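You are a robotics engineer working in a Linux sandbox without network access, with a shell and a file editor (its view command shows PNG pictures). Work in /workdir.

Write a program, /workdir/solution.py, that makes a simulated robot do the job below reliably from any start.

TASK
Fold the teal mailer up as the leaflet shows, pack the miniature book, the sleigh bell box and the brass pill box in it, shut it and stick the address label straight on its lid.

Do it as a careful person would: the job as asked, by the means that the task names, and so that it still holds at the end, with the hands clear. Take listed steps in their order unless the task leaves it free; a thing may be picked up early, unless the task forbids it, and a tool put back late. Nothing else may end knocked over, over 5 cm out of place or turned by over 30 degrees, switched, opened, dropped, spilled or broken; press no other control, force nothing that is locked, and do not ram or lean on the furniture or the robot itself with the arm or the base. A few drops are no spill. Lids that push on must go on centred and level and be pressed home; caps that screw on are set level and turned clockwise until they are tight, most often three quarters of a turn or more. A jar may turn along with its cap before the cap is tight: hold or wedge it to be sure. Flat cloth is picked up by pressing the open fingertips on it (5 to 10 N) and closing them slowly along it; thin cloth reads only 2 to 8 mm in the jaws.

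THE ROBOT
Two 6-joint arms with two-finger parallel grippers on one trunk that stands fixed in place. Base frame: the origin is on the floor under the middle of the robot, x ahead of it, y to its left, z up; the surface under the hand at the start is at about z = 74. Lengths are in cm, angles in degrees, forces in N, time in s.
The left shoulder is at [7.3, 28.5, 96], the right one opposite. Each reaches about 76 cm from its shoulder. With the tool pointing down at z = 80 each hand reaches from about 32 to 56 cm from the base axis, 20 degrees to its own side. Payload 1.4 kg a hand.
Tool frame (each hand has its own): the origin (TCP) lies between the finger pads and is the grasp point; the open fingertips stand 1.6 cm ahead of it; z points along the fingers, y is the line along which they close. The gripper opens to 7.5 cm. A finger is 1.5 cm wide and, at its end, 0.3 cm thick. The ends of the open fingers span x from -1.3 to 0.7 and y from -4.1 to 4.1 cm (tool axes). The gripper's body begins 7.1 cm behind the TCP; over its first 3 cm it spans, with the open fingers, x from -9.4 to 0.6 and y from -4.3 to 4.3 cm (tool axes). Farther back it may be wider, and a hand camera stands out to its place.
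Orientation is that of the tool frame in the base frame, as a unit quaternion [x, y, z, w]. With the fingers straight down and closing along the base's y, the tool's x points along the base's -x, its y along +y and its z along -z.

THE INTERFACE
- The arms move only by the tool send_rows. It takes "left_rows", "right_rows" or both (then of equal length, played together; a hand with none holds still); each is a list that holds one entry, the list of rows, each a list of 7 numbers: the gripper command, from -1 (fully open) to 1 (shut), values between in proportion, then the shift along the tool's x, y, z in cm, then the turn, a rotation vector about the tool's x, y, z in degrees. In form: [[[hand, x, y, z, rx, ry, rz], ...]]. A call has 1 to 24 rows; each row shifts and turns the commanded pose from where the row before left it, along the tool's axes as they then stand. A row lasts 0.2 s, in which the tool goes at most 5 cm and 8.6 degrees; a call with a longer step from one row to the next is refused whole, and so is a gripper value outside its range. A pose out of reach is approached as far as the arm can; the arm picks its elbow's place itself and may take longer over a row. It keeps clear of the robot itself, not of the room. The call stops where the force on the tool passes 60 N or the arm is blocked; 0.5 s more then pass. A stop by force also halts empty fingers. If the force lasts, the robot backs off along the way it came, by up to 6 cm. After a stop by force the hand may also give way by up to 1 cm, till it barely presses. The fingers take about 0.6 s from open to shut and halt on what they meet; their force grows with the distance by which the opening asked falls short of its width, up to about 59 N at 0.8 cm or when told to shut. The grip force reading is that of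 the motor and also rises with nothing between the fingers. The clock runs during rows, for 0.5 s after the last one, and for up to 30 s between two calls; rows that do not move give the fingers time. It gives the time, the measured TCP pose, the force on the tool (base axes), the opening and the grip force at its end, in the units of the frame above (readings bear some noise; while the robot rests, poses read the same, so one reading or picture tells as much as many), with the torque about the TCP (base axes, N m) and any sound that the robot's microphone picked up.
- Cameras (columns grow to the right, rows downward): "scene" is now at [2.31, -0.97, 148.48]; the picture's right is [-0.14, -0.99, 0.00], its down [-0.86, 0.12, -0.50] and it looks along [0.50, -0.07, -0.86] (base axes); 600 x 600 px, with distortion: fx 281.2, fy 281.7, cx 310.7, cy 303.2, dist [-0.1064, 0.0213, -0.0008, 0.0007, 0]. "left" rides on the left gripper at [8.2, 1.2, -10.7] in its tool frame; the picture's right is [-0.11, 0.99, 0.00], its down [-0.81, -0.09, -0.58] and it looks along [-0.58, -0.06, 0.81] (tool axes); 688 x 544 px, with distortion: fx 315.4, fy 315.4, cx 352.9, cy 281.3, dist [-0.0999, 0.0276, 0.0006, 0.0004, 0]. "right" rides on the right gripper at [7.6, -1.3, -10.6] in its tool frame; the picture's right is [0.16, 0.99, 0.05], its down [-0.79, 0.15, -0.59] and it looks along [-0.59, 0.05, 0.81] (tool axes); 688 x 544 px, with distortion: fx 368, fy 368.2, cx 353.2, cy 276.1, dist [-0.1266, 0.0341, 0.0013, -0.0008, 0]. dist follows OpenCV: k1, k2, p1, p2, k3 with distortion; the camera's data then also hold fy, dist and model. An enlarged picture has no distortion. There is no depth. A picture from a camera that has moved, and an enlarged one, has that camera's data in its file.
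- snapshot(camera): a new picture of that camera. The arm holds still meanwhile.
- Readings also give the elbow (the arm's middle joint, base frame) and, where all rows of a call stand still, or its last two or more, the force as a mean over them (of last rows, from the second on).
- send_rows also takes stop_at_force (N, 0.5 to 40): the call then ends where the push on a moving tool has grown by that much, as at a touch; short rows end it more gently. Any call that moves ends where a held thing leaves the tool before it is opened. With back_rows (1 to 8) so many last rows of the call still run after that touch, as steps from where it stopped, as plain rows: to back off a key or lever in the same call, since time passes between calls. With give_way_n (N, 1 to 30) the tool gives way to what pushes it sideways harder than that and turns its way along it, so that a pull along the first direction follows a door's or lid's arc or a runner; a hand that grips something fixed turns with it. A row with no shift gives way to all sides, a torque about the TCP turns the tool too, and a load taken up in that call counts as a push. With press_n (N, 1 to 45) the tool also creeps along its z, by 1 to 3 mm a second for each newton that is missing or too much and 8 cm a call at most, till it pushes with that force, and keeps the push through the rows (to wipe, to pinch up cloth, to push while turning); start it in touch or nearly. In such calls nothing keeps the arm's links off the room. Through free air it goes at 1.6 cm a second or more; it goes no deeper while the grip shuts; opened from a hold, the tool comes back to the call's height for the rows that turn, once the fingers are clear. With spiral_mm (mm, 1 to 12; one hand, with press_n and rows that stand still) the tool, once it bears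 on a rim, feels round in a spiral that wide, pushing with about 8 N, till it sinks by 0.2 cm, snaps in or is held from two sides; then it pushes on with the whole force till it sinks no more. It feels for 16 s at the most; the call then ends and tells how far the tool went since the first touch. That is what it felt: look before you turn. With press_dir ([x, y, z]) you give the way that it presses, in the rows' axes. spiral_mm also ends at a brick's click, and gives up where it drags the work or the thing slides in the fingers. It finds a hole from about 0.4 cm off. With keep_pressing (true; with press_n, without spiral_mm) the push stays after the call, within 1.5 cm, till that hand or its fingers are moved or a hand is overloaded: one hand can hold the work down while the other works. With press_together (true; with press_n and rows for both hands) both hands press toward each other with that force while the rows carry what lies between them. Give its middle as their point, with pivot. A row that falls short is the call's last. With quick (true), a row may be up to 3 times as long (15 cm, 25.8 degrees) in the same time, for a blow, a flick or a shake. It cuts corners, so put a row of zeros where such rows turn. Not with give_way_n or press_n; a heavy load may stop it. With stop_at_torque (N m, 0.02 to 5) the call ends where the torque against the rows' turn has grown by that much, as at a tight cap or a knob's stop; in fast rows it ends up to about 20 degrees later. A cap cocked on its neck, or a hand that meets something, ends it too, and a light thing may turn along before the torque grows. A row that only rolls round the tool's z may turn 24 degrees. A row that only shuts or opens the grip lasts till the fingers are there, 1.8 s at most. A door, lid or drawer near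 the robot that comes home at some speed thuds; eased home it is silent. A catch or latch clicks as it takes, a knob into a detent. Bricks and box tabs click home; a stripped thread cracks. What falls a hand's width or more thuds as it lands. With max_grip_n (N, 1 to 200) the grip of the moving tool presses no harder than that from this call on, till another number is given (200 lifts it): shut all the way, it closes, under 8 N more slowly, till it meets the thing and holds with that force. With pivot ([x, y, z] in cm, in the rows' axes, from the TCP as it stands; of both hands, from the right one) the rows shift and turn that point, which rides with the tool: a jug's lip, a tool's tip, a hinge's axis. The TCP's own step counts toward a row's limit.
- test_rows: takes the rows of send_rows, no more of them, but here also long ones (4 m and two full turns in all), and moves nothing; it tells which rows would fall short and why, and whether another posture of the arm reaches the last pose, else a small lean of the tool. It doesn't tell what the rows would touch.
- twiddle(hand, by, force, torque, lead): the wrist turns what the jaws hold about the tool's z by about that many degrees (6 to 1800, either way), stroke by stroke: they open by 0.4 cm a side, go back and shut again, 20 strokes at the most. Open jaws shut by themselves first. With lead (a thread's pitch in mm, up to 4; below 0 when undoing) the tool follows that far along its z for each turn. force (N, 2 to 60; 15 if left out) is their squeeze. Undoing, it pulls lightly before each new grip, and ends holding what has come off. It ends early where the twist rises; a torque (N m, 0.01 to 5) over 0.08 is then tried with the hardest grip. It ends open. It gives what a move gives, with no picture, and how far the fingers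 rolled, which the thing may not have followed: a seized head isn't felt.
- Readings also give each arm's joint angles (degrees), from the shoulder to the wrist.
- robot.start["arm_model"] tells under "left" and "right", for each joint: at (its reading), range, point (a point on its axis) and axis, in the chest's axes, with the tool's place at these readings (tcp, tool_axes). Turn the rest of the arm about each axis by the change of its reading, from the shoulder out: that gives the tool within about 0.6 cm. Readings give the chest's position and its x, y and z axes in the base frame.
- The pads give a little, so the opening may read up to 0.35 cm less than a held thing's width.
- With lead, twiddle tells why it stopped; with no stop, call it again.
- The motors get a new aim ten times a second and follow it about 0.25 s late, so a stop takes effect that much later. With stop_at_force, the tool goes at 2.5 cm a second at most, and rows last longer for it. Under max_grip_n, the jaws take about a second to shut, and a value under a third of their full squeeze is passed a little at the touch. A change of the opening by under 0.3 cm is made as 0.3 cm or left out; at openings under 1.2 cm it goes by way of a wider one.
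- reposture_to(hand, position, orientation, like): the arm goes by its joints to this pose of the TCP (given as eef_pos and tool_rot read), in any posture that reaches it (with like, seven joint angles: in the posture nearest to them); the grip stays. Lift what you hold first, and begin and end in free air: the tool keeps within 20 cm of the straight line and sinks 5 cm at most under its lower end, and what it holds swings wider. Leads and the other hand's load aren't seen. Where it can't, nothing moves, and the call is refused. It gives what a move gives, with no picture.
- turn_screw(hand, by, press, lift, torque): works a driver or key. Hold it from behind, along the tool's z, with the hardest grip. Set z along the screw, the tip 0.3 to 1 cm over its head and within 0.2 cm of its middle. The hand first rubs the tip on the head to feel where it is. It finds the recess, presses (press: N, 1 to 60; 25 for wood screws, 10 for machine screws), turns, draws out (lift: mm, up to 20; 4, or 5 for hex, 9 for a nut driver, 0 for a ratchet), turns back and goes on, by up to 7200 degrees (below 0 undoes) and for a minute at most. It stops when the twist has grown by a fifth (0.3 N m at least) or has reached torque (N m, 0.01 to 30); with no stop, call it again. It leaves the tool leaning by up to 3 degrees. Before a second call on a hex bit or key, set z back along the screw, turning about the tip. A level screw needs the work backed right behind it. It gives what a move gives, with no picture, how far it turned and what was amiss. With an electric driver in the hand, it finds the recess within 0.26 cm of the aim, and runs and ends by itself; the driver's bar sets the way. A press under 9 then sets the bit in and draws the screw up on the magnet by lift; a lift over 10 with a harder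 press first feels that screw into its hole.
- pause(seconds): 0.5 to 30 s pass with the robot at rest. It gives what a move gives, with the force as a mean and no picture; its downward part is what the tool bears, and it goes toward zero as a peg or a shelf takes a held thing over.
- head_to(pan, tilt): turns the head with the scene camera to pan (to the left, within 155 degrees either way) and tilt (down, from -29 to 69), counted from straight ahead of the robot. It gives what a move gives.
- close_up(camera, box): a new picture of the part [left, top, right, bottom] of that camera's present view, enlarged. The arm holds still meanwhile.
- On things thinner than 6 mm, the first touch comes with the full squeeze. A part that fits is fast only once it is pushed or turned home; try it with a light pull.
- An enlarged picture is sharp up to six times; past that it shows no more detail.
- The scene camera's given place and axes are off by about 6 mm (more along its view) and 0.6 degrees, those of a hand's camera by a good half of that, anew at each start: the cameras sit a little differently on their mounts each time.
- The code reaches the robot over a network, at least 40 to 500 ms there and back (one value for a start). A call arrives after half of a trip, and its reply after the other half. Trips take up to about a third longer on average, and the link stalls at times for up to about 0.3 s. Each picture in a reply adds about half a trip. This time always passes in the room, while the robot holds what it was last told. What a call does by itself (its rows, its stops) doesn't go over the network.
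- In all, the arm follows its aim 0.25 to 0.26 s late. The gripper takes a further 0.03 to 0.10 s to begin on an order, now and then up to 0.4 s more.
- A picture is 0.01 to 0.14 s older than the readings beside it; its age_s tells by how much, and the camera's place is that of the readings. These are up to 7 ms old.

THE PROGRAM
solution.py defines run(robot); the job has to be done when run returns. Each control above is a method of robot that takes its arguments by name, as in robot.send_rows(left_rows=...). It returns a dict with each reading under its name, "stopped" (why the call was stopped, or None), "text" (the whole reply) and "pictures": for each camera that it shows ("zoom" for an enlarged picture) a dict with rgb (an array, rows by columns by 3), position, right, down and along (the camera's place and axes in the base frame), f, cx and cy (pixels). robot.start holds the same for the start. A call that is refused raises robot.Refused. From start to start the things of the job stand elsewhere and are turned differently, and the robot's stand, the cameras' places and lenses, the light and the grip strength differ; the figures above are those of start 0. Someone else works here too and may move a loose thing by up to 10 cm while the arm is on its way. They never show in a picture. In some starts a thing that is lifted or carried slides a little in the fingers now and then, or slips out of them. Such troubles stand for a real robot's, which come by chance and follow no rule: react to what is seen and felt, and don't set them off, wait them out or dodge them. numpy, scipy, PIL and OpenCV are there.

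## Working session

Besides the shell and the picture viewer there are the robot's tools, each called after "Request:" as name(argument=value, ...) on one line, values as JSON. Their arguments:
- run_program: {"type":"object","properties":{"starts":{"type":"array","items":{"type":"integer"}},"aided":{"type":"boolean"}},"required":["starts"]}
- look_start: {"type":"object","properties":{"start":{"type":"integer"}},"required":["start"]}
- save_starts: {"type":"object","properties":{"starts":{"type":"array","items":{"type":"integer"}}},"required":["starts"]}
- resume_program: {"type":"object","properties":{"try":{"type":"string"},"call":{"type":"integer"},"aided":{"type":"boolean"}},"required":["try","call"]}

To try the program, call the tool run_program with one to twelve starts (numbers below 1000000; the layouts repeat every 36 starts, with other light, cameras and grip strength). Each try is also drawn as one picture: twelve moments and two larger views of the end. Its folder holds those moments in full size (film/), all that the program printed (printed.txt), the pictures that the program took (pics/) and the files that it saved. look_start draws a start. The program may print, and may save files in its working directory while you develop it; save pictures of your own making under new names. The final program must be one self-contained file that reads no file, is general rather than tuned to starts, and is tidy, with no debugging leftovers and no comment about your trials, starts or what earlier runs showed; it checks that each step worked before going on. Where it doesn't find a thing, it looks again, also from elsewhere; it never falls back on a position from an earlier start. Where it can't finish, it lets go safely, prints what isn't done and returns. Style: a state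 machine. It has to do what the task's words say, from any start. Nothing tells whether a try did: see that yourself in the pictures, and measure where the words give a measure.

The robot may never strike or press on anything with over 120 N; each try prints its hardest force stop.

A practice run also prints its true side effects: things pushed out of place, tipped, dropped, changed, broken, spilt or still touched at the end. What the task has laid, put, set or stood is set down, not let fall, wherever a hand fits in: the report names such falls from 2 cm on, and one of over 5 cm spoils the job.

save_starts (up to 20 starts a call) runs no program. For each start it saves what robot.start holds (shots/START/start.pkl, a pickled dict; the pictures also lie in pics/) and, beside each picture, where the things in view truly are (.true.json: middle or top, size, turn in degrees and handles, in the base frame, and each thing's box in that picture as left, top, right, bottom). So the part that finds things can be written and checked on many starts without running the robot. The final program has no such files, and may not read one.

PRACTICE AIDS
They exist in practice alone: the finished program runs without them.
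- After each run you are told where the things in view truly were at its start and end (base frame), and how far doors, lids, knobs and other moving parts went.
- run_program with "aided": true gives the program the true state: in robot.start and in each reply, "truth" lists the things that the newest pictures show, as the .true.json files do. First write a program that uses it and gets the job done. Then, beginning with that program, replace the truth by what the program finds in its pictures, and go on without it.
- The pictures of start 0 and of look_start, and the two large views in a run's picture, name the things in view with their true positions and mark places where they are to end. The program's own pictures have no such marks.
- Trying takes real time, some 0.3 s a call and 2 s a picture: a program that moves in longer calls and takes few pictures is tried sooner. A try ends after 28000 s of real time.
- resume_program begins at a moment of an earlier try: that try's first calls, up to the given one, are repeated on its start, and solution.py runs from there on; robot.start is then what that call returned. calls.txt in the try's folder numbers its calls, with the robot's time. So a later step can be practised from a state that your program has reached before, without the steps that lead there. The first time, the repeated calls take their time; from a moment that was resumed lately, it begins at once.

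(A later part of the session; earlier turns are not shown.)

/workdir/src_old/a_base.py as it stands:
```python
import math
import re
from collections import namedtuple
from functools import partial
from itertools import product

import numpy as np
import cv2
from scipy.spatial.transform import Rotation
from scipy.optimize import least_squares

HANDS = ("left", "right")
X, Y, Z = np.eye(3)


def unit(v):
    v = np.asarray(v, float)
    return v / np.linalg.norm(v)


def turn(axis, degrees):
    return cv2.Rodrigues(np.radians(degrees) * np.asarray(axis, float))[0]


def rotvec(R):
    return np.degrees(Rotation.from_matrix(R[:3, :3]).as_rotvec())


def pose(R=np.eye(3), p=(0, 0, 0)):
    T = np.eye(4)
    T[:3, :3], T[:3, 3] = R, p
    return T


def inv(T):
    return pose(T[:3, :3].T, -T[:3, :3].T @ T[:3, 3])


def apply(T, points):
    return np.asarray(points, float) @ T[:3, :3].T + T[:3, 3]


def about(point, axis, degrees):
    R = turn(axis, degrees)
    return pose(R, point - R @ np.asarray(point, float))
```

```bash
cd /workdir && ls && wc -l src/*.py && cat build.sh && cat lg && cat grid.py && cat dry.py
```

```text
build.sh
cal1.py
cal2.py
cal3.py
cal4.py
dry.py
e.py
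exp1.py
exp2.py
exp3.py
geo.py
grid.py
it.py
it2.py
it3.py
k1.py
lay.py
lg
ll
mont.py
opt.py
pics
po.py
runs
sag.py
shots
solution.py
src
src_old
start0
sub.py
t.py
t1.py
t2.py
t3.py
t4.py
t5.py
tips.py
top.py
tr.py
vt.py
    46 src/a_base.py
    50 src/b_arm.py
   113 src/c_model.py
   276 src/d_rig.py
   365 src/e_vision.py
   187 src/f_job.py
   179 src/g_0hand.py
   259 src/g_fold.py
   111 src/h_pack.py
   140 src/i_lid.py
   126 src/j_label.py
    77 src/k_main.py
    12 src/y_try.py
    69 src/z_dev.py
  2010 total
#!/bin/bash
# build.sh [try call [state [stop]]]
cd /workdir
{ cat src/*.py; echo "RESUME=('$1',${2:-0},'$3'); STOP='$4'"; } > solution.py
python3 -c "import runpy;runpy.run_path('solution.py')"
#!/bin/bash
cd /workdir; date +%T; n=$(ls runs | tail -1 | cut -c1-3); for d in runs/${n}_*; do echo $d; grep -v ' miss \[' $d/log.txt | tail -${1:-60} | cut -c1-${2:-230}; done
from dry import *
import dry
W=dict(front=82,back=78); E=dict(front=78,back=68,FE=92,BE=92); R1=dict(front=89,back=90,FE=90,BE=90,Or=90,Tr=93,Ir=86); B=dict(R1,Ol=90,Tl=93,Il=86)
def stow(j):
    for th,s in ((PILL_BOX,0),(BELL_BOX,-1),(BOOK,1)): j.rig.right.opening=j.rig.right.grip=5; j.stow(th,s,20); j.withdraw(1)
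ST={'front':(lambda j:j.raise_front(),{}),'wing':(lambda j:j.lift_wing(),dict(front=82)),'back':(lambda j:j.raise_back(),dict(front=82,Wr=27)),
'earsR':(lambda j:j.fold_ears(1),W),'earsL':(lambda j:j.fold_ears(-1),dict(W,FEr=92,BEr=92)),'side1':(lambda j:j.first_side(),dict(E,front=82,back=81)),'side2':(lambda j:j.second_side(),R1),
'stow':(stow,B),'wingR':(lambda j:j.fold_wing(1),B),'wingL':(lambda j:j.fold_wing(-1),dict(B,Wr=95)),'tuck':(lambda j:j.fold_tuck(),dict(B,W=95)),'lower':(lambda j:j.lower_lid(),dict(B,W=95,tuck=51)),'close':(lambda j:j.close_lid(),dict(B,W=95,tuck=51,lid=35))}
_clear=dry.clear; worst={}
def clear2(*a):
    r=_clear(*a); f=[f for f in traceback.extract_stack() if f.filename=='solution.py' and f.name not in('move','follow','swing','work')]
    for k,v in r.items():
        if f and v[0]<worst.get(k,(99,))[0]: worst[k]=(v[0],v[1],f[-1].lineno)
    return r
dry.clear=clear2
def test(name,x,y,yaw):
    j,r=setup(x,y,yaw,ST[name][1]); r.quiet=True; worst.clear(); j.is_shut=lambda:j.swing({j.rig.right: j.station((13.5,-2,5),sided(1,45,0,180),OPEN)})
    for a in j.arms.values(): a.pushing=lambda a=a:a.push
    try: ST[name][0](j); e=''
    except Trouble as t: e=f'X{[f.lineno for f in traceback.extract_tb(t.__traceback__) if f.name not in("move","follow","swing","work")][-1]} '+str(t)[4]+str(t)[str(t).find('['):-1].replace('.','').replace('  ',' ')+' '
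    return e+' '.join(f'{k}={v[0]:.1f}({v[1] if k!="joint" else v[1][0]}:{v[2]})' for k,v in worst.items() if v[0]<{'joint':2,'card':-.2,'table':.3,'hh':2,'chest':1}[k])
if __name__=='__main__':
  for name in sys.argv[1].split(','):
    for p in eval(sys.argv[2]):
        e=test(name,*p)
        if e: print(name,p,e,flush=True)
"""dry.py state[,state..] [x y yaw] [angles-dict] : kinematic dry run with clearances"""
import sys,pickle,numpy as np,traceback,types
from scipy.spatial.distance import cdist
S=types.ModuleType('S'); sys.modules['S']=S; exec(compile(open('/workdir/solution.py').read(),'solution.py','exec'),S.__dict__)
from S import *
st=pickle.load(open('/workdir/shots/15/start.pkl','rb'))
KIN={n:Kinematics(st,n) for n in HANDS}
def line(a,b,r,n): return [[*p,r] for p in np.linspace(a,b,n)]
def spheres(name,T,opening):
    out=[];tags=[]
    def add(tag,l): out.extend(l); tags.extend([tag]*len(l))
    for s in (-1,1):
        for d,w,t in ((.15,1.0,.25),(.8,1.6,.3),(1.6,2.2,.4),(2.3,2.8,.5),(3,3.4,.65),(4,4.5,1.0),(5,6,1.4),(6,8.5,1.8)):
            add('fing',line((.62-t/2,s*(opening+t)/2,1.6-d),(.62-w+t/2,s*(opening+t)/2,1.6-d),t/2,int(w)+1))
        add('carr',line((-.5,s*(opening/2+1),-6),(-8.3,s*(opening/2+1),-6),1.1,6))
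    for y in (-3,-1,1,3): add('body',line((-.7,y,-8.2),(-8.1,y,-8.2),1.3,5))
    add('motor',line((-4.4,0,-11),(-4.4,0,-16.6),3,4))
    cy=1.3 if name=='left' else -1.3
    add('stalk',line((-1,0,-11.5),(7,cy,-13),.9,6)); add('cam',[[8.8,cy,-11.7,1.9]])
    a=np.array(out); a[:,:3]=apply(T,a[:,:3]); out=list(a)
    q,_=KIN[name].solve(T); _,P,A=KIN[name].chain(q)
    add('j5',line(P[4],P[4]-A[4]*4.5,3,3)); add('neck',line(P[3],P[4]-A[4]*4,3,3)); add('fore',line(P[2],P[3],3.5,10)); add('upper',line(P[1]+.4*(P[2]-P[1]),P[2],3.5,6))
    return np.array(out),np.array(tags)
def clear(Ts,ops,real=True):
    sp={n:spheres(n,Ts[n],ops[n]) for n in HANDS}; (a,ta),(b,tb)=sp['left'],sp['right']
    D=cdist(a[:,:3],b[:,:3])-a[:,3:]-b[:,3]; i,j=np.unravel_index(D.argmin(),D.shape); r={'hh':(D[i,j],ta[i]+'/'+tb[j])}
    c=np.vstack([a,b]); t=np.r_[np.char.add('L',ta),np.char.add('R',tb)]
    d=np.linalg.norm(c[:,:3]-np.clip(c[:,:3],[-12,-42,87],[16,42,89.5]),axis=1)-c[:,3]; r['chest']=(d.min(),t[d.argmin()])
    nf=np.array([x[1:]!='fing' for x in t])
    r['joint']=min((KIN[n].solve(Ts[n])[1],n[0]+str(KIN[n].solve(Ts[n])[0].round().astype(int))) for n in HANDS)
    if not real: return r
    d=np.where(nf,c[:,2]-c[:,3]-74,99); r['table']=(d.min(),t[d.argmin()])
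    best=(99,'')
    m=S.JOB.mailer
    for name,P in zip(NAMES,m.places()):
        p=apply(inv(P),c[:,:3]); o=np.array(PANELS[name][3],np.float32)
        near=np.flatnonzero(nf&(abs(p[:,2]-.15)<c[:,3]+2))
        for k in near:
            d=np.hypot(max(0,-cv2.pointPolygonTest(o,(float(p[k,0]),float(p[k,1])),True)),p[k,2]-.15)-c[k,3]
            if d<best[0]: best=(d,t[k]+'/'+nm(name))
    r['card']=best
    return r
AIMS={n:[] for n in HANDS}; _row=Rig.row
def row(arm,*a):
    r=_row(arm,*a); AIMS[arm.name].append(arm.aim); return r
Rig.row=staticmethod(row)
class Fake:
    Refused=ValueError
    def __init__(s):
        s.start=st; s.T={n:pose(Rotation.from_quat(st[n+'_tool_rot']).as_matrix(),st[n+'_eef_pos']) for n in HANDS}; s.o={n:7.5 for n in HANDS}; s.t=0; s.quiet=False
    def reply(s):
        r={'text':'','stopped':None,'pictures':{},'clock':s.t}
        for n in HANDS:
            arm=getattr(S.JOB.rig,n); T=arm.aim
            r.update({n+'_eef_pos':T[:3,3],n+'_tool_rot':Rotation.from_matrix(T[:3,:3]).as_quat(),n+'_opening':max(s.o[n],.25),n+'_contact_force':[0,0,0],n+'_gripper_force':0})
        return r
    def reposture_to(s,**k): return s.reply()
    def pause(s,seconds): s.t+=seconds; return s.reply()
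    def send_rows(s,left_rows=None,right_rows=None,**k):
        rows={n:r[0] for n,r in (('left',left_rows),('right',right_rows)) if r}; worst={}; N=len(next(iter(rows.values())))
        for i in range(N):
            for n in rows:
                r=rows[n][i]; s.T[n]=s.T[n]@pose(turn(r[4:],1),r[1:4]); s.o[n]=(1-r[0])*3.75
            if (N-1-i)%2==0:
              real={n:AIMS[n][i-N] if n in rows else getattr(S.JOB.rig,n).aim for n in HANDS}
              for k,v in [*clear(real,s.o).items(),*[(k,(v[0],'cmd '+v[1])) for k,v in clear(s.T,s.o,False).items()]]: worst[k]=min(worst.get(k,v),v)
        s.t+=N*.2+.7
        fr=[f for f in traceback.extract_stack() if f.filename=='solution.py' and f.name not in('move','follow','swing')]
        bad=' '.join(f'{k}={v[0]:.1f}({v[1]})' for k,v in worst.items() if v[0]<{'joint':8,'card':.3,'table':1}.get(k,2.5))
        if bad and not s.quiet: print('>'.join(f'{f.name}:{f.lineno}' for f in fr),bad)
        return s.reply()
def setup(x=40,y=0,yaw=-90,angles={}):
    S.log=lambda *a:None; r=Fake(); j=S.JOB=Job(r); j.mailer=Mailer(pose(turn(Z,yaw),(x,y,74))); j.dry=True
    j.mailer.angles.update({n:v for n in NAMES for k,v in angles.items() if k in (nm(n),nm(n)[:-1])})
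    r.quiet=True; j.rest(*j.arms.values()); r.quiet=False
    for f in ('peek','look','feel'): setattr(j,f,lambda *a,**k:None)
    return j,r
if __name__=='__main__':
    a=sys.argv; j,r=setup(*map(float,a[2:5]),angles=eval('dict('+a[5]+')') if len(a)>5 else {})
    for s in a[1].split(','):
        print('--',s)
        try: eval('j.'+s+('' if '(' in s else '()'))
        except Trouble as e: print([f.lineno for f in traceback.extract_tb(e.__traceback__)][2:-1],e)
    print('time',round(r.t))
```

```bash
cd /workdir && cat src/a_base.py src/b_arm.py src/c_model.py
```

```text
import math
import re
from collections import namedtuple
from contextlib import suppress
from functools import partial
from itertools import product

import numpy as np
import cv2
from scipy.spatial.transform import Rotation
from scipy.optimize import least_squares

HANDS = ("left", "right")
X, Y, Z = np.eye(3)


def unit(v):
    v = np.asarray(v, float)
    return v / np.linalg.norm(v)


def turn(axis, degrees):
    return cv2.Rodrigues(np.radians(degrees) * np.asarray(axis, float))[0]


def rotvec(R):
    return np.degrees(Rotation.from_matrix(R[:3, :3]).as_rotvec())


def pose(R=np.eye(3), p=(0, 0, 0)):
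    T = np.eye(4)
    T[:3, :3], T[:3, 3] = R, p
    return T


def inv(T):
    return pose(T[:3, :3].T, -T[:3, :3].T @ T[:3, 3])


def apply(T, points):
    return np.asarray(points, float) @ T[:3, :3].T + T[:3, 3]


def about(point, axis, degrees):
    R = turn(axis, degrees)
    return pose(R, point - R @ np.asarray(point, float))


DOWN = np.diag([-1.0, 1.0, -1.0])


class Kinematics:
    """One arm's chain (a swivel, three pitch joints, a side tilt, a roll), sized from the robot's model."""

    def __init__(self, start, hand):
        model = start["arm_model"][hand]
        used = [i for i, (low, high) in enumerate(model["range"]) if high > low]
        points = np.array(model["point"])[used] + start["chest position"]
        at, tilt_axis = np.array(model["at"])[used], unit(model["axis"][used[4]])
        self.range = np.array(model["range"])[used]
        self.range[4] -= self.range[4].mean()
        self.base = np.r_[points[0, :2], points[1, 2]]
        wrist = points[4] + tilt_axis * ((points[3] - points[4]) @ tilt_axis)
        self.lengths = np.linalg.norm(np.diff([self.base, *points[1:4], wrist], axis=0), axis=1)
        self.crook = np.degrees(np.arccos(unit(points[3] - points[2])[2])) - at[1] - at[2]
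        self.wrist = np.array(model["tool_axes"]) @ (wrist - model["tcp"] - start["chest position"])

    def chain(self, q):
        """The tool's pose, and a point and the direction of each joint's axis."""
        swivel = turn(Z, q[0])
        pitches = np.radians([90, q[1], q[1] + q[2] + self.crook, q[1] + q[2] + q[3]])
        links = self.lengths[:, None] * (np.outer(np.sin(pitches), swivel[:, 0]) + np.outer(np.cos(pitches), Z))
        joints = self.base + np.cumsum(links, axis=0)
        R = swivel @ turn(Y, q[1] + q[2] + q[3]) @ turn(X, q[4])
        axes = np.array([Z, swivel[:, 1], swivel[:, 1], swivel[:, 1], R[:, 0], R[:, 2]])
        R = R @ turn(Z, q[5])
        return pose(R, joints[3] - R @ self.wrist), np.array([self.base, *joints, joints[3]]), axes

    def solve(self, T, zeros=0.0):
        """Joint angles for a pose, and their least distance from a joint's end (negative out of reach)."""
        wrist = apply(T, self.wrist) - self.base
        swivel = math.degrees(math.atan2(wrist[1], wrist[0]))
        R = turn(Z, -swivel) @ T[:3, :3]
        pitch = math.pi - math.atan2(R[0, 2], -R[2, 2])
        tilt = -math.asin(max(-1.0, min(1.0, R[1, 2])))
        roll = math.atan2(R[1, 0], R[1, 1])
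        offset, upper, fore, neck = self.lengths
        out = math.hypot(wrist[0], wrist[1]) - offset - neck * math.sin(pitch)
        up = wrist[2] - neck * math.cos(pitch)
        stretch = (out * out + up * up - upper * upper - fore * fore) / (2 * upper * fore)
        elbow = math.acos(max(-1.0, min(1.0, stretch)))
        shoulder = math.atan2(out, up) - math.atan2(fore * math.sin(elbow), upper + fore * math.cos(elbow))
        elbow -= math.radians(self.crook)
        q = np.r_[swivel, np.degrees([shoulder, elbow, pitch - shoulder - elbow, tilt, roll])] - zeros
        spare = min((q - self.range[:, 0]).min(), (self.range[:, 1] - q).min(), 200 * (1 - abs(stretch)))
        return q, spare


# The mailer's frame: x to its right, y toward the lid, z up from the table under its floor.
CARD = 0.3
HALF_LONG, HALF_WIDE, HIGH = 9.82, 5.9, 6.31
EAR_X, WING_X, ROLL = 9.49, 8.72, 0.67
LID_Y, TUCK_Y = 12.23, 23.66


def mirrored(points, sx=1, sy=1):
    return [(sx * x, sy * y) for x, y in points]


def cut_pattern():
    """Each panel's parent, a point on its crease, the way it extends, and its outline."""
    def across(points):
        return points + mirrored(points, sx=-1)[::-1]

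    def along(points):
        return points + mirrored(points, sy=-1)[::-1]

    top, inner = HALF_LONG + HIGH, HALF_LONG + HIGH + ROLL
    ear = [(EAR_X, 6.3), (14.5, 6.3), (14.9, 6.7), (14.9, 10.4), (12.42, 11.76), (EAR_X, 11.93)]
    wing = [(WING_X, 12.47), (9.55, 12.6), (10.4, 12.97), (11.2, 13.55), (12.1, 14.45), (13.05, 15.7),
            (14.05, 17.27), (14.05, 21.1), (WING_X, 22.95)]
    panels = {
        "floor": (None, (0, 0), Y, across([(HALF_LONG, -HALF_WIDE), (HALF_LONG, HALF_WIDE)])),
        "front": ("floor", (0, -HALF_WIDE), -Y,
                  across([(0.3, -11.1), (0.85, -11.5), (1.05, -12.14), (EAR_X, -12.14), (EAR_X, -HALF_WIDE)])),
        "back": ("floor", (0, HALF_WIDE), Y, across([(EAR_X, HALF_WIDE), (EAR_X, LID_Y)])),
        "lid": ("back", (0, LID_Y), Y, across([(WING_X, LID_Y), (WING_X, TUCK_Y)])),
        "tuck": ("lid", (0, TUCK_Y), Y,
                 across([(8.22, TUCK_Y), (8.22, 26.95), (8.04, 27.87), (7.52, 28.65), (6.74, 29.17), (5.82, 29.35)])),
    }
    for s in (-1, 1):
        panels["outer", s] = ("floor", (s * HALF_LONG, 0), s * X,
                              mirrored(along([(HALF_LONG, HALF_WIDE), (10.4, 6.05), (top, 6.05)]), s))
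        panels["top", s] = (("outer", s), (s * top, 0), s * X, mirrored(along([(top, 5.63), (inner, 5.61)]), s))
        panels["inner", s] = (("top", s), (s * inner, 0), s * X, mirrored(along([(inner, 5.61), (22.8, 5.33)]), s))
        panels["front ear", s] = ("front", (s * EAR_X, 0), s * X, mirrored(ear, s, -1))
        panels["back ear", s] = ("back", (s * EAR_X, 0), s * X, mirrored(ear, s))
        panels["wing", s] = ("lid", (s * WING_X, 0), s * X, mirrored(wing, s))
    return panels


PANELS = cut_pattern()
SLOTS = [mirrored([(8.88, 1.86), (9.36, 1.86), (9.36, 4.33), (8.88, 4.33)], sx, sy)
         for sx in (-1, 1) for sy in (-1, 1)]


def folded(angles):
    """For each panel, the motion that takes it from the flat blank to its folded place."""
    places = {}
    for name, (parent, crease, outward, _) in PANELS.items():
        places[name] = np.eye(4) if parent is None else places[parent] @ about(
            np.array([*crease, CARD / 2]), (outward[1], -outward[0], 0), angles.get(name, 0.0))
    return places


class Picture:
    """A picture with its camera's lens and pose."""

    def __init__(self, data):
        self.rgb = np.asarray(data["rgb"])
        axes = Rotation.from_matrix(np.array([data["right"], data["down"], data["along"]]).T).as_matrix()
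        self.T = pose(axes, data["position"])
        self.focal = np.array([data["f"], data.get("fy", data["f"])])
        self.centre = np.array([data["cx"], data["cy"]])
        self.dist = np.array(data.get("dist", np.zeros(5)), float)
        self.hidden = np.zeros(self.rgb.shape[:2], np.uint8)

    def hide(self, solids):
        """Marks the pixels that convex solids cover, each given by its corners."""
        for corners in solids:
            local = apply(inv(self.T), corners)
            local = local[local[:, 2] > 0.2 * np.linalg.norm(local, axis=1)]
            if len(local) > 2:
                cv2.fillConvexPoly(self.hidden, cv2.convexHull(self.pixels(local).astype(np.int32)), 1)

    def pixels(self, points):
        """Pixels of points that are given in the camera's own frame."""
        depth = np.maximum(points[..., 2], 0.05)
        x, y = points[..., 0] / depth, points[..., 1] / depth
        k1, k2, p1, p2, _ = self.dist
        r = np.minimum(x * x + y * y, 4.0)
        gain = 1 + k1 * r + k2 * r * r
        bent = np.stack([x * gain + 2 * p1 * x * y + p2 * (r + 2 * x * x),
                         y * gain + 2 * p2 * x * y + p1 * (r + 2 * y * y)], -1)
        return np.clip(bent * self.focal + self.centre, -2e4, 2e4)

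    def project(self, points):
        return self.pixels(apply(inv(self.T), points))

    def rays(self, pixels):
        flat = (np.asarray(pixels, float).reshape(-1, 1, 2) - self.centre) / self.focal
        flat = cv2.undistortPoints(flat, np.eye(3), self.dist).reshape(-1, 2)
        return np.c_[flat, np.ones(len(flat))] @ self.T[:3, :3].T

    def on_level(self, points, z):
        """Where the lines of sight through points meet a level."""
        rays = points - self.T[:3, 3]
        return self.T[:3, 3] + rays * ((z - self.T[2, 3]) / rays[:, 2:])

    def shows(self, pixels, margin=2):
        size = np.array(self.rgb.shape[1::-1])
        cells = np.clip(np.round(pixels), 0, size - 1).astype(int)
        return (((pixels >= margin) & (pixels <= size - 1 - margin)).all(-1)
                & (self.hidden[cells[..., 1], cells[..., 0]] == 0))


def sample(image, pixels):
    pixels = pixels.astype(np.float32)
    return cv2.remap(image, pixels[..., 0], pixels[..., 1], cv2.INTER_LINEAR, borderMode=cv2.BORDER_REPLICATE)
```

```bash
cd /workdir && cat src/d_rig.py
```

```text
class Trouble(Exception):
    """A step of the job cannot be carried out."""


OPEN = 7.5
FRICTION_LAG = np.array([0.14, 0.33, 0.27, 0.2, 0.3, 0.3])
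JOINT_STIFFNESS = np.array([78.0, 78.0, 78.0, 11.0, 11.0, 11.0])
TIP = np.array([0.1, 0.0, 1.6])
MID_POSTURE = np.array([0.0, 30.0, 100.0, 35.0, 0.0, 0.0])
# Spreads of an arm's errors: joint zeros, gains and bends, swivel play, link lengths, base, camera aim.
ARM_SPREAD = np.repeat([2.5, 0.25, 0.2, 0.15, 0.23, 0.9, 0.8, 0.3], [6, 6, 6, 1, 4, 3, 3, 3])


def twist(x, centre=np.zeros(3)):
    return pose(p=x[:3]) @ about(centre, x[3:], 1.0)


def block(xs, ys, zs):
    return np.array(list(product(xs, ys, zs)), float)


def between(A, B, share):
    return pose(A[:3, :3] @ turn(rotvec(inv(A) @ B), share), A[:3, 3] + share * (B[:3, 3] - A[:3, 3]))


def apart(A, B):
    return np.linalg.norm(A[:3, 3] - B[:3, 3]), np.linalg.norm(rotvec(inv(A) @ B))


class Boxes:
    """Obstacles, each given by a frame and the corners that it bounds."""

    def __init__(self, boxes):
        self.frames = np.array([inv(frame) for frame, _ in boxes])
        self.low, self.high = (np.array([[bound(corners, 0)] for _, corners in boxes]) for bound in (np.min, np.max))

    def gaps(self, points):
        """Each point's distance from the nearest box, negative inside."""
        local = points @ self.frames[:, :3, :3].transpose(0, 2, 1) + self.frames[:, None, :3, 3]
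        beyond = np.maximum(self.low - local, local - self.high)
        return (np.linalg.norm(np.maximum(beyond, 0), axis=2) + np.minimum(beyond.max(2), 0)).min(0)


CHEST = Boxes([(np.eye(4), block((-12, 16), (-42, 42), (87, 90)))])
# Shifts of the hand at the start and at the end of a swing.
DETOURS = sorted(product((0 * Z, 8 * Z, 15 * Z, 8 * X, 8 * Z - 7 * X), repeat=2), key=lambda pair: np.abs(pair).sum())

# A hand's pose, its opening (None keeps it) and the force in newtons that its fingertips exert there.
Station = namedtuple("Station", "pose opening push", defaults=(None, (0.0, 0.0, 0.0)))


class Arm:
    """An arm's readings and command, and the calibration that links them to the hand's true pose."""

    def __init__(self, start, name):
        self.name, self.side = name, 1 if name == "right" else -1
        self.kinematics = Kinematics(start, name)
        self.read(start)
        self.command, self.grip, self.adrift = self.reading, self.opening, True
        self.given_mount = inv(self.reading) @ Picture(start["pictures"][name]).T
        self.camera_at = self.given_mount[:3, 3]
        self.errors, self.lead = np.zeros(len(ARM_SPREAD)), np.zeros(6)
        self.sightings = []
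        self.aim, self.push = self.pose(), np.zeros(3)

    def read(self, reply):
        self.reading = pose(Rotation.from_quat(reply[self.name + "_tool_rot"]).as_matrix(),
                            reply[self.name + "_eef_pos"])
        self.opening = reply[self.name + "_opening"]
        self.force = np.array(reply[self.name + "_contact_force"])

    def mount(self):
        return pose(self.given_mount[:3, :3] @ turn(self.errors[29:], 1.0), self.camera_at)

    def model(self, q, play, slopes=False):
        """The true tool pose at these joint readings, and if asked how it changes with the errors."""
        e = self.errors
        swing = (q - MID_POSTURE - [35 * self.side, 0, 0, 0, 0, 0]) / [50, 50, 50, 50, 50, 80]
        T, points, axes = self.kinematics.chain(
            q + e[:6] + e[6:12] * swing + e[12:18] * swing ** 2 + np.eye(6)[0] * e[18] * play)
        links = np.diff(points[:5], axis=0) / self.kinematics.lengths[:, None]
        T = twist(e[23:29], points[0]) @ pose(p=e[19:23] @ links) @ T
        if not slopes:
            return T
        camera = T @ self.mount()
        joints = np.c_[np.radians(np.cross(axes, camera[:3, 3] - points)), axes]
        base = np.c_[np.radians(np.cross(np.eye(3), camera[:3, 3] - points[0])), np.eye(3)]
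        return T, np.vstack([joints, joints * swing[:, None], joints * swing[:, None] ** 2, joints[0] * play,
                             np.c_[links, 0 * links], np.eye(6)[:3], base,
                             np.c_[np.zeros((3, 3)), camera[:3, :3].T]]).T

    def play(self):
        return self.lead[0] / FRICTION_LAG[0]

    def at(self, q):
        return self.model(q, self.play())

    def pose(self):
        return self.at(self.kinematics.solve(self.reading)[0])

    def joints_for(self, T):
        """The joint readings at which the hand truly has this pose, and their spare range."""
        q, spare = self.kinematics.solve(T)
        for _ in range(3):
            q, spare = self.kinematics.solve(self.kinematics.chain(q + self.errors[:6])[0]
                                             @ inv(self.model(q, self.play())) @ T, self.errors[:6])
        return q, spare

    def give(self, q):
        """By how many degrees each joint yields to a newton at the fingertips, along each axis."""
        T, points, axes = self.kinematics.chain(q)
        return np.degrees(np.cross(axes, apply(T, TIP) - points) / 100 / JOINT_STIFFNESS[:, None])

    def pushing(self):
        """The force that the fingertips exert, from how far the joints lag behind their command."""
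        q, wanted = (self.kinematics.solve(T)[0] for T in (self.reading, self.command))
        return np.linalg.lstsq(self.give(q), wanted - self.lead - q, rcond=None)[0]

    def solids(self):
        """Convex hulls around the arm; the first five, the gripper, show in its own camera."""
        T, half = self.pose(), self.opening / 2
        parts = [block((-9.7, 0.9), (-4.6, 4.6), (-10.5, -6.8))]
        for s in (-1, 1):
            parts += [np.vstack([block((-0.6, 0.8), (half - 0.15, half + 0.45), (1.75,)),
                                 block((-6.5, 0.9), (half - 0.15, half + 2.2), (-4.4,))]) * [1, s, 1],
                      block((-9.6, 0.9), (half - 0.15, half + 2.4), (-7, -4.2)) * [1, s, 1]]
        parts += [block((-8, -1), (-3.5, 3.5), (-20, -10)),
                  np.vstack([block((-1, 0), (-1.2, 1.2), (-13, -10)),
                             self.camera_at + block((-2, 3), (-2.3, 2.3), (-3.5, 1))])]
        joints, cube = self.kinematics.chain(self.kinematics.solve(T)[0])[1], block(*[(-4, 4)] * 3)
        return [apply(T, part) for part in parts] + [np.vstack([a + cube, b + cube])
                                                     for a, b in zip(joints[1:4], joints[2:5])]

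    def gaps(self, q, opening, obstacles):
        """About how many cm a posture keeps from the joints' ends, and each part from the chest and obstacles."""
        def balls(T, joints):
            return np.vstack([joints[2:5], (joints[2] + joints[3]) / 2, apply(T, parts)])

        parts = np.vstack([self.camera_at, block((-8, -4.4, -1), (-3.5, 3.5), (-8,)),
                           *(block((x,), (-opening / 2, opening / 2), (z,)) for x, z in ((-1.5, -3), (0, 1)))])
        radii = np.repeat([4, 2, 0.6], [4, 9, 2])
        true = balls(self.at(q), self.kinematics.chain(q + self.errors[:6])[1])
        nearest = np.min([obstacles.gaps(true), CHEST.gaps(true), CHEST.gaps(balls(*self.kinematics.chain(q)[:2]))], 0)
        return np.r_[((self.kinematics.range - q[:, None]) * [-1, 1]).min() / 3, nearest - radii]

    def room(self, T, obstacles):
        """The least of those gaps at a pose, the fingers' apart."""
        q, spare = self.joints_for(T)
        return min(spare / 3, self.gaps(q, OPEN, obstacles)[:-4].min())

    def way(self, end, opening, obstacles, speed):
        """Postures, a row apart, that lead to an end posture directly or else by the freest detour."""
        start, best = self.joints_for(self.aim)[0], None
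        wanted = np.minimum(np.minimum(self.gaps(start, opening, obstacles), self.gaps(end, opening, obstacles)), 2.5)
        for first, last in DETOURS:
            marks = [start, *(self.joints_for(pose(p=shift) @ self.at(q))[0]
                              for shift, q in ((first, start), (last, end)) if np.any(shift)), end]
            postures = []
            for a, b in zip(marks, marks[1:]):
                poses = [self.at(q) for q in np.linspace(a, b, 5)]
                rows = 4 * max(max(np.divide(apart(A, B), (0.2 * speed, 7.6))) for A, B in zip(poses, poses[1:]))
                postures += [*np.linspace(a, b, max(1, math.ceil(rows)) + 1)[1:]]
            lack = max((wanted - self.gaps(q, opening, obstacles)).max() for q in postures)
            if best is None or lack < best[0] - 0.3:
                best = lack, postures
            if best[0] < 0.6:
                break
        log('way', self.name, best[0], first, last) if best[0] > .6 else 0
        return best[1]

    def calibrate(self):
        """Fits the errors to the camera poses that were measured against the mailer."""
        for _ in range(5):
            H, g = np.diag(ARM_SPREAD ** -2.0), -self.errors / ARM_SPREAD ** 2
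            for q, play, seen, spread in self.sightings:
                T, J = self.model(q, play, slopes=True)
                camera = T @ self.mount()
                miss = np.r_[seen[:3, 3] - camera[:3, 3], rotvec(seen @ inv(camera))]
                weight = np.linalg.inv(spread + 0.08 ** 2 * np.eye(6))
                H, g = H + J.T @ weight @ J, g + J.T @ weight @ miss
            self.errors = self.errors + np.linalg.solve(H, g)


class Rig:
    """Moves the hands along paths of true poses and takes pictures."""

    def __init__(self, robot):
        self.robot = robot
        self.left, self.right = (Arm(robot.start, name) for name in HANDS)
        self.arms = {-1: self.left, 1: self.right}
        self.scene_mount = np.eye(4)
        self.clicks = 0

    def take(self, reply):
        for arm in self.arms.values():
            arm.read(reply)
        self.clicks += reply["text"].count("click")
        return reply

    def wait(self, seconds=0.5):
        self.take(self.robot.pause(seconds=seconds))

    def move(self, paths, speed=10.0, **options):
        """Leads hands through their stations or plain poses, all in step."""
        tracks = {arm: [Station(arm.aim, arm.grip, arm.push)] for arm in paths}
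        for stations in zip(*paths.values()):
            legs = {}
            for arm, station in zip(paths, stations):
                start, (T, opening, push) = tracks[arm][-1], station if isinstance(station, tuple) else Station(station)
                legs[arm] = (start, Station(T, start.opening if opening is None else opening, np.array(push, float)))
            rows = max(max(np.divide((*apart(a.pose, b.pose), np.linalg.norm(a.push - b.push)),
                                     (0.2 * speed, min(7.0, 2.5 + 0.5 * speed), 2.5))) for a, b in legs.values())
            rows = max(1, math.ceil(rows - 0.02))
            for arm, (a, b) in legs.items():
                tracks[arm] += [Station(between(a.pose, b.pose, share), a.opening + share * (b.opening - a.opening),
                                        a.push + share * (b.push - a.push)) for share in np.arange(1, rows + 1) / rows]
        return self.follow({arm: track[1:] for arm, track in tracks.items()}, options)

    def follow(self, tracks, options):
        joints = {arm: [arm.joints_for(T) for T, _, _ in [Station(arm.aim)] + track] for arm, track in tracks.items()}
        for arm, postures in joints.items():
            worst = min(postures[1:], key=lambda posture: posture[1])
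            if worst[1] < 0.5:
                raise Trouble(f"the {arm.name} hand cannot reach along its path (joints {worst[0].round()})")
        first = 0
        while first < len(next(iter(tracks.values()))):
            rows = {arm.name + "_rows": [[self.row(arm, track[k], joints[arm][k][0], joints[arm][k + 1][0])
                                          for k in range(first, min(first + 24, len(track)))]]
                    for arm, track in tracks.items()}
            reply = self.take(self.robot.send_rows(**rows, **options))
            let_go = re.search(r"row (\d+).*held thing left", reply["text"])
            first += int(let_go[1]) if let_go else 24
            if reply["stopped"] or "out of reach" in reply["text"]:
                for arm in tracks:
                    arm.command, arm.adrift = arm.reading, True
                    if not let_go:
                        arm.aim, arm.push = arm.pose(), np.zeros(3)
                if not let_go:
                    raise Trouble(f"a move was cut short ({reply['stopped'] or 'out of reach'})")

    def anchor(self, arm):
        """Gives a resting arm its commanded pose anew, since a stopped call leaves that pose in doubt."""
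        self.take(self.robot.reposture_to(hand=arm.name, position=arm.command[:3, 3].tolist(),
                                          orientation=Rotation.from_matrix(arm.command[:3, :3]).as_quat().tolist()))
        arm.adrift = False

    @staticmethod
    def row(arm, station, before, after):
        """The row for one step; each joint's command leads by what friction and the push hold it back."""
        arm.aim, arm.grip, arm.push = station
        arm.lead = np.clip(arm.lead + after - before, -FRICTION_LAG, FRICTION_LAG)
        command = arm.kinematics.chain(after + arm.lead + arm.give(after) @ arm.push)[0]
        step = inv(arm.command) @ command
        shift, spin = step[:3, 3], rotvec(step)
        share = 1 / max(1.0, np.linalg.norm(shift) / 4.9, np.linalg.norm(spin) / 8.5)
        arm.command = arm.command @ pose(turn(spin, share), shift * share)
        return [float(v) for v in (np.clip(1 - 2 * arm.grip / OPEN, -1, 1), *shift * share, *spin * share)]

    def picture(self, arm=None, box=None):
        """A picture from a hand's camera or the head's, with the camera's calibrated pose."""
        name = arm.name if arm else "scene"
        if box is None:
            picture = Picture(self.robot.snapshot(camera=name)["pictures"][name])
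        else:
            picture = Picture(self.robot.close_up(camera=name, box=[int(v) for v in box])["pictures"]["zoom"])
        picture.arm = arm
        if arm:
            arm.reading = picture.T @ inv(arm.given_mount)
            picture.T = arm.pose() @ arm.mount()
        else:
            picture.T = picture.T @ self.scene_mount
        for other in self.arms.values():
            picture.hide(other.solids()[:5] if other is arm else other.solids())
        return picture
```

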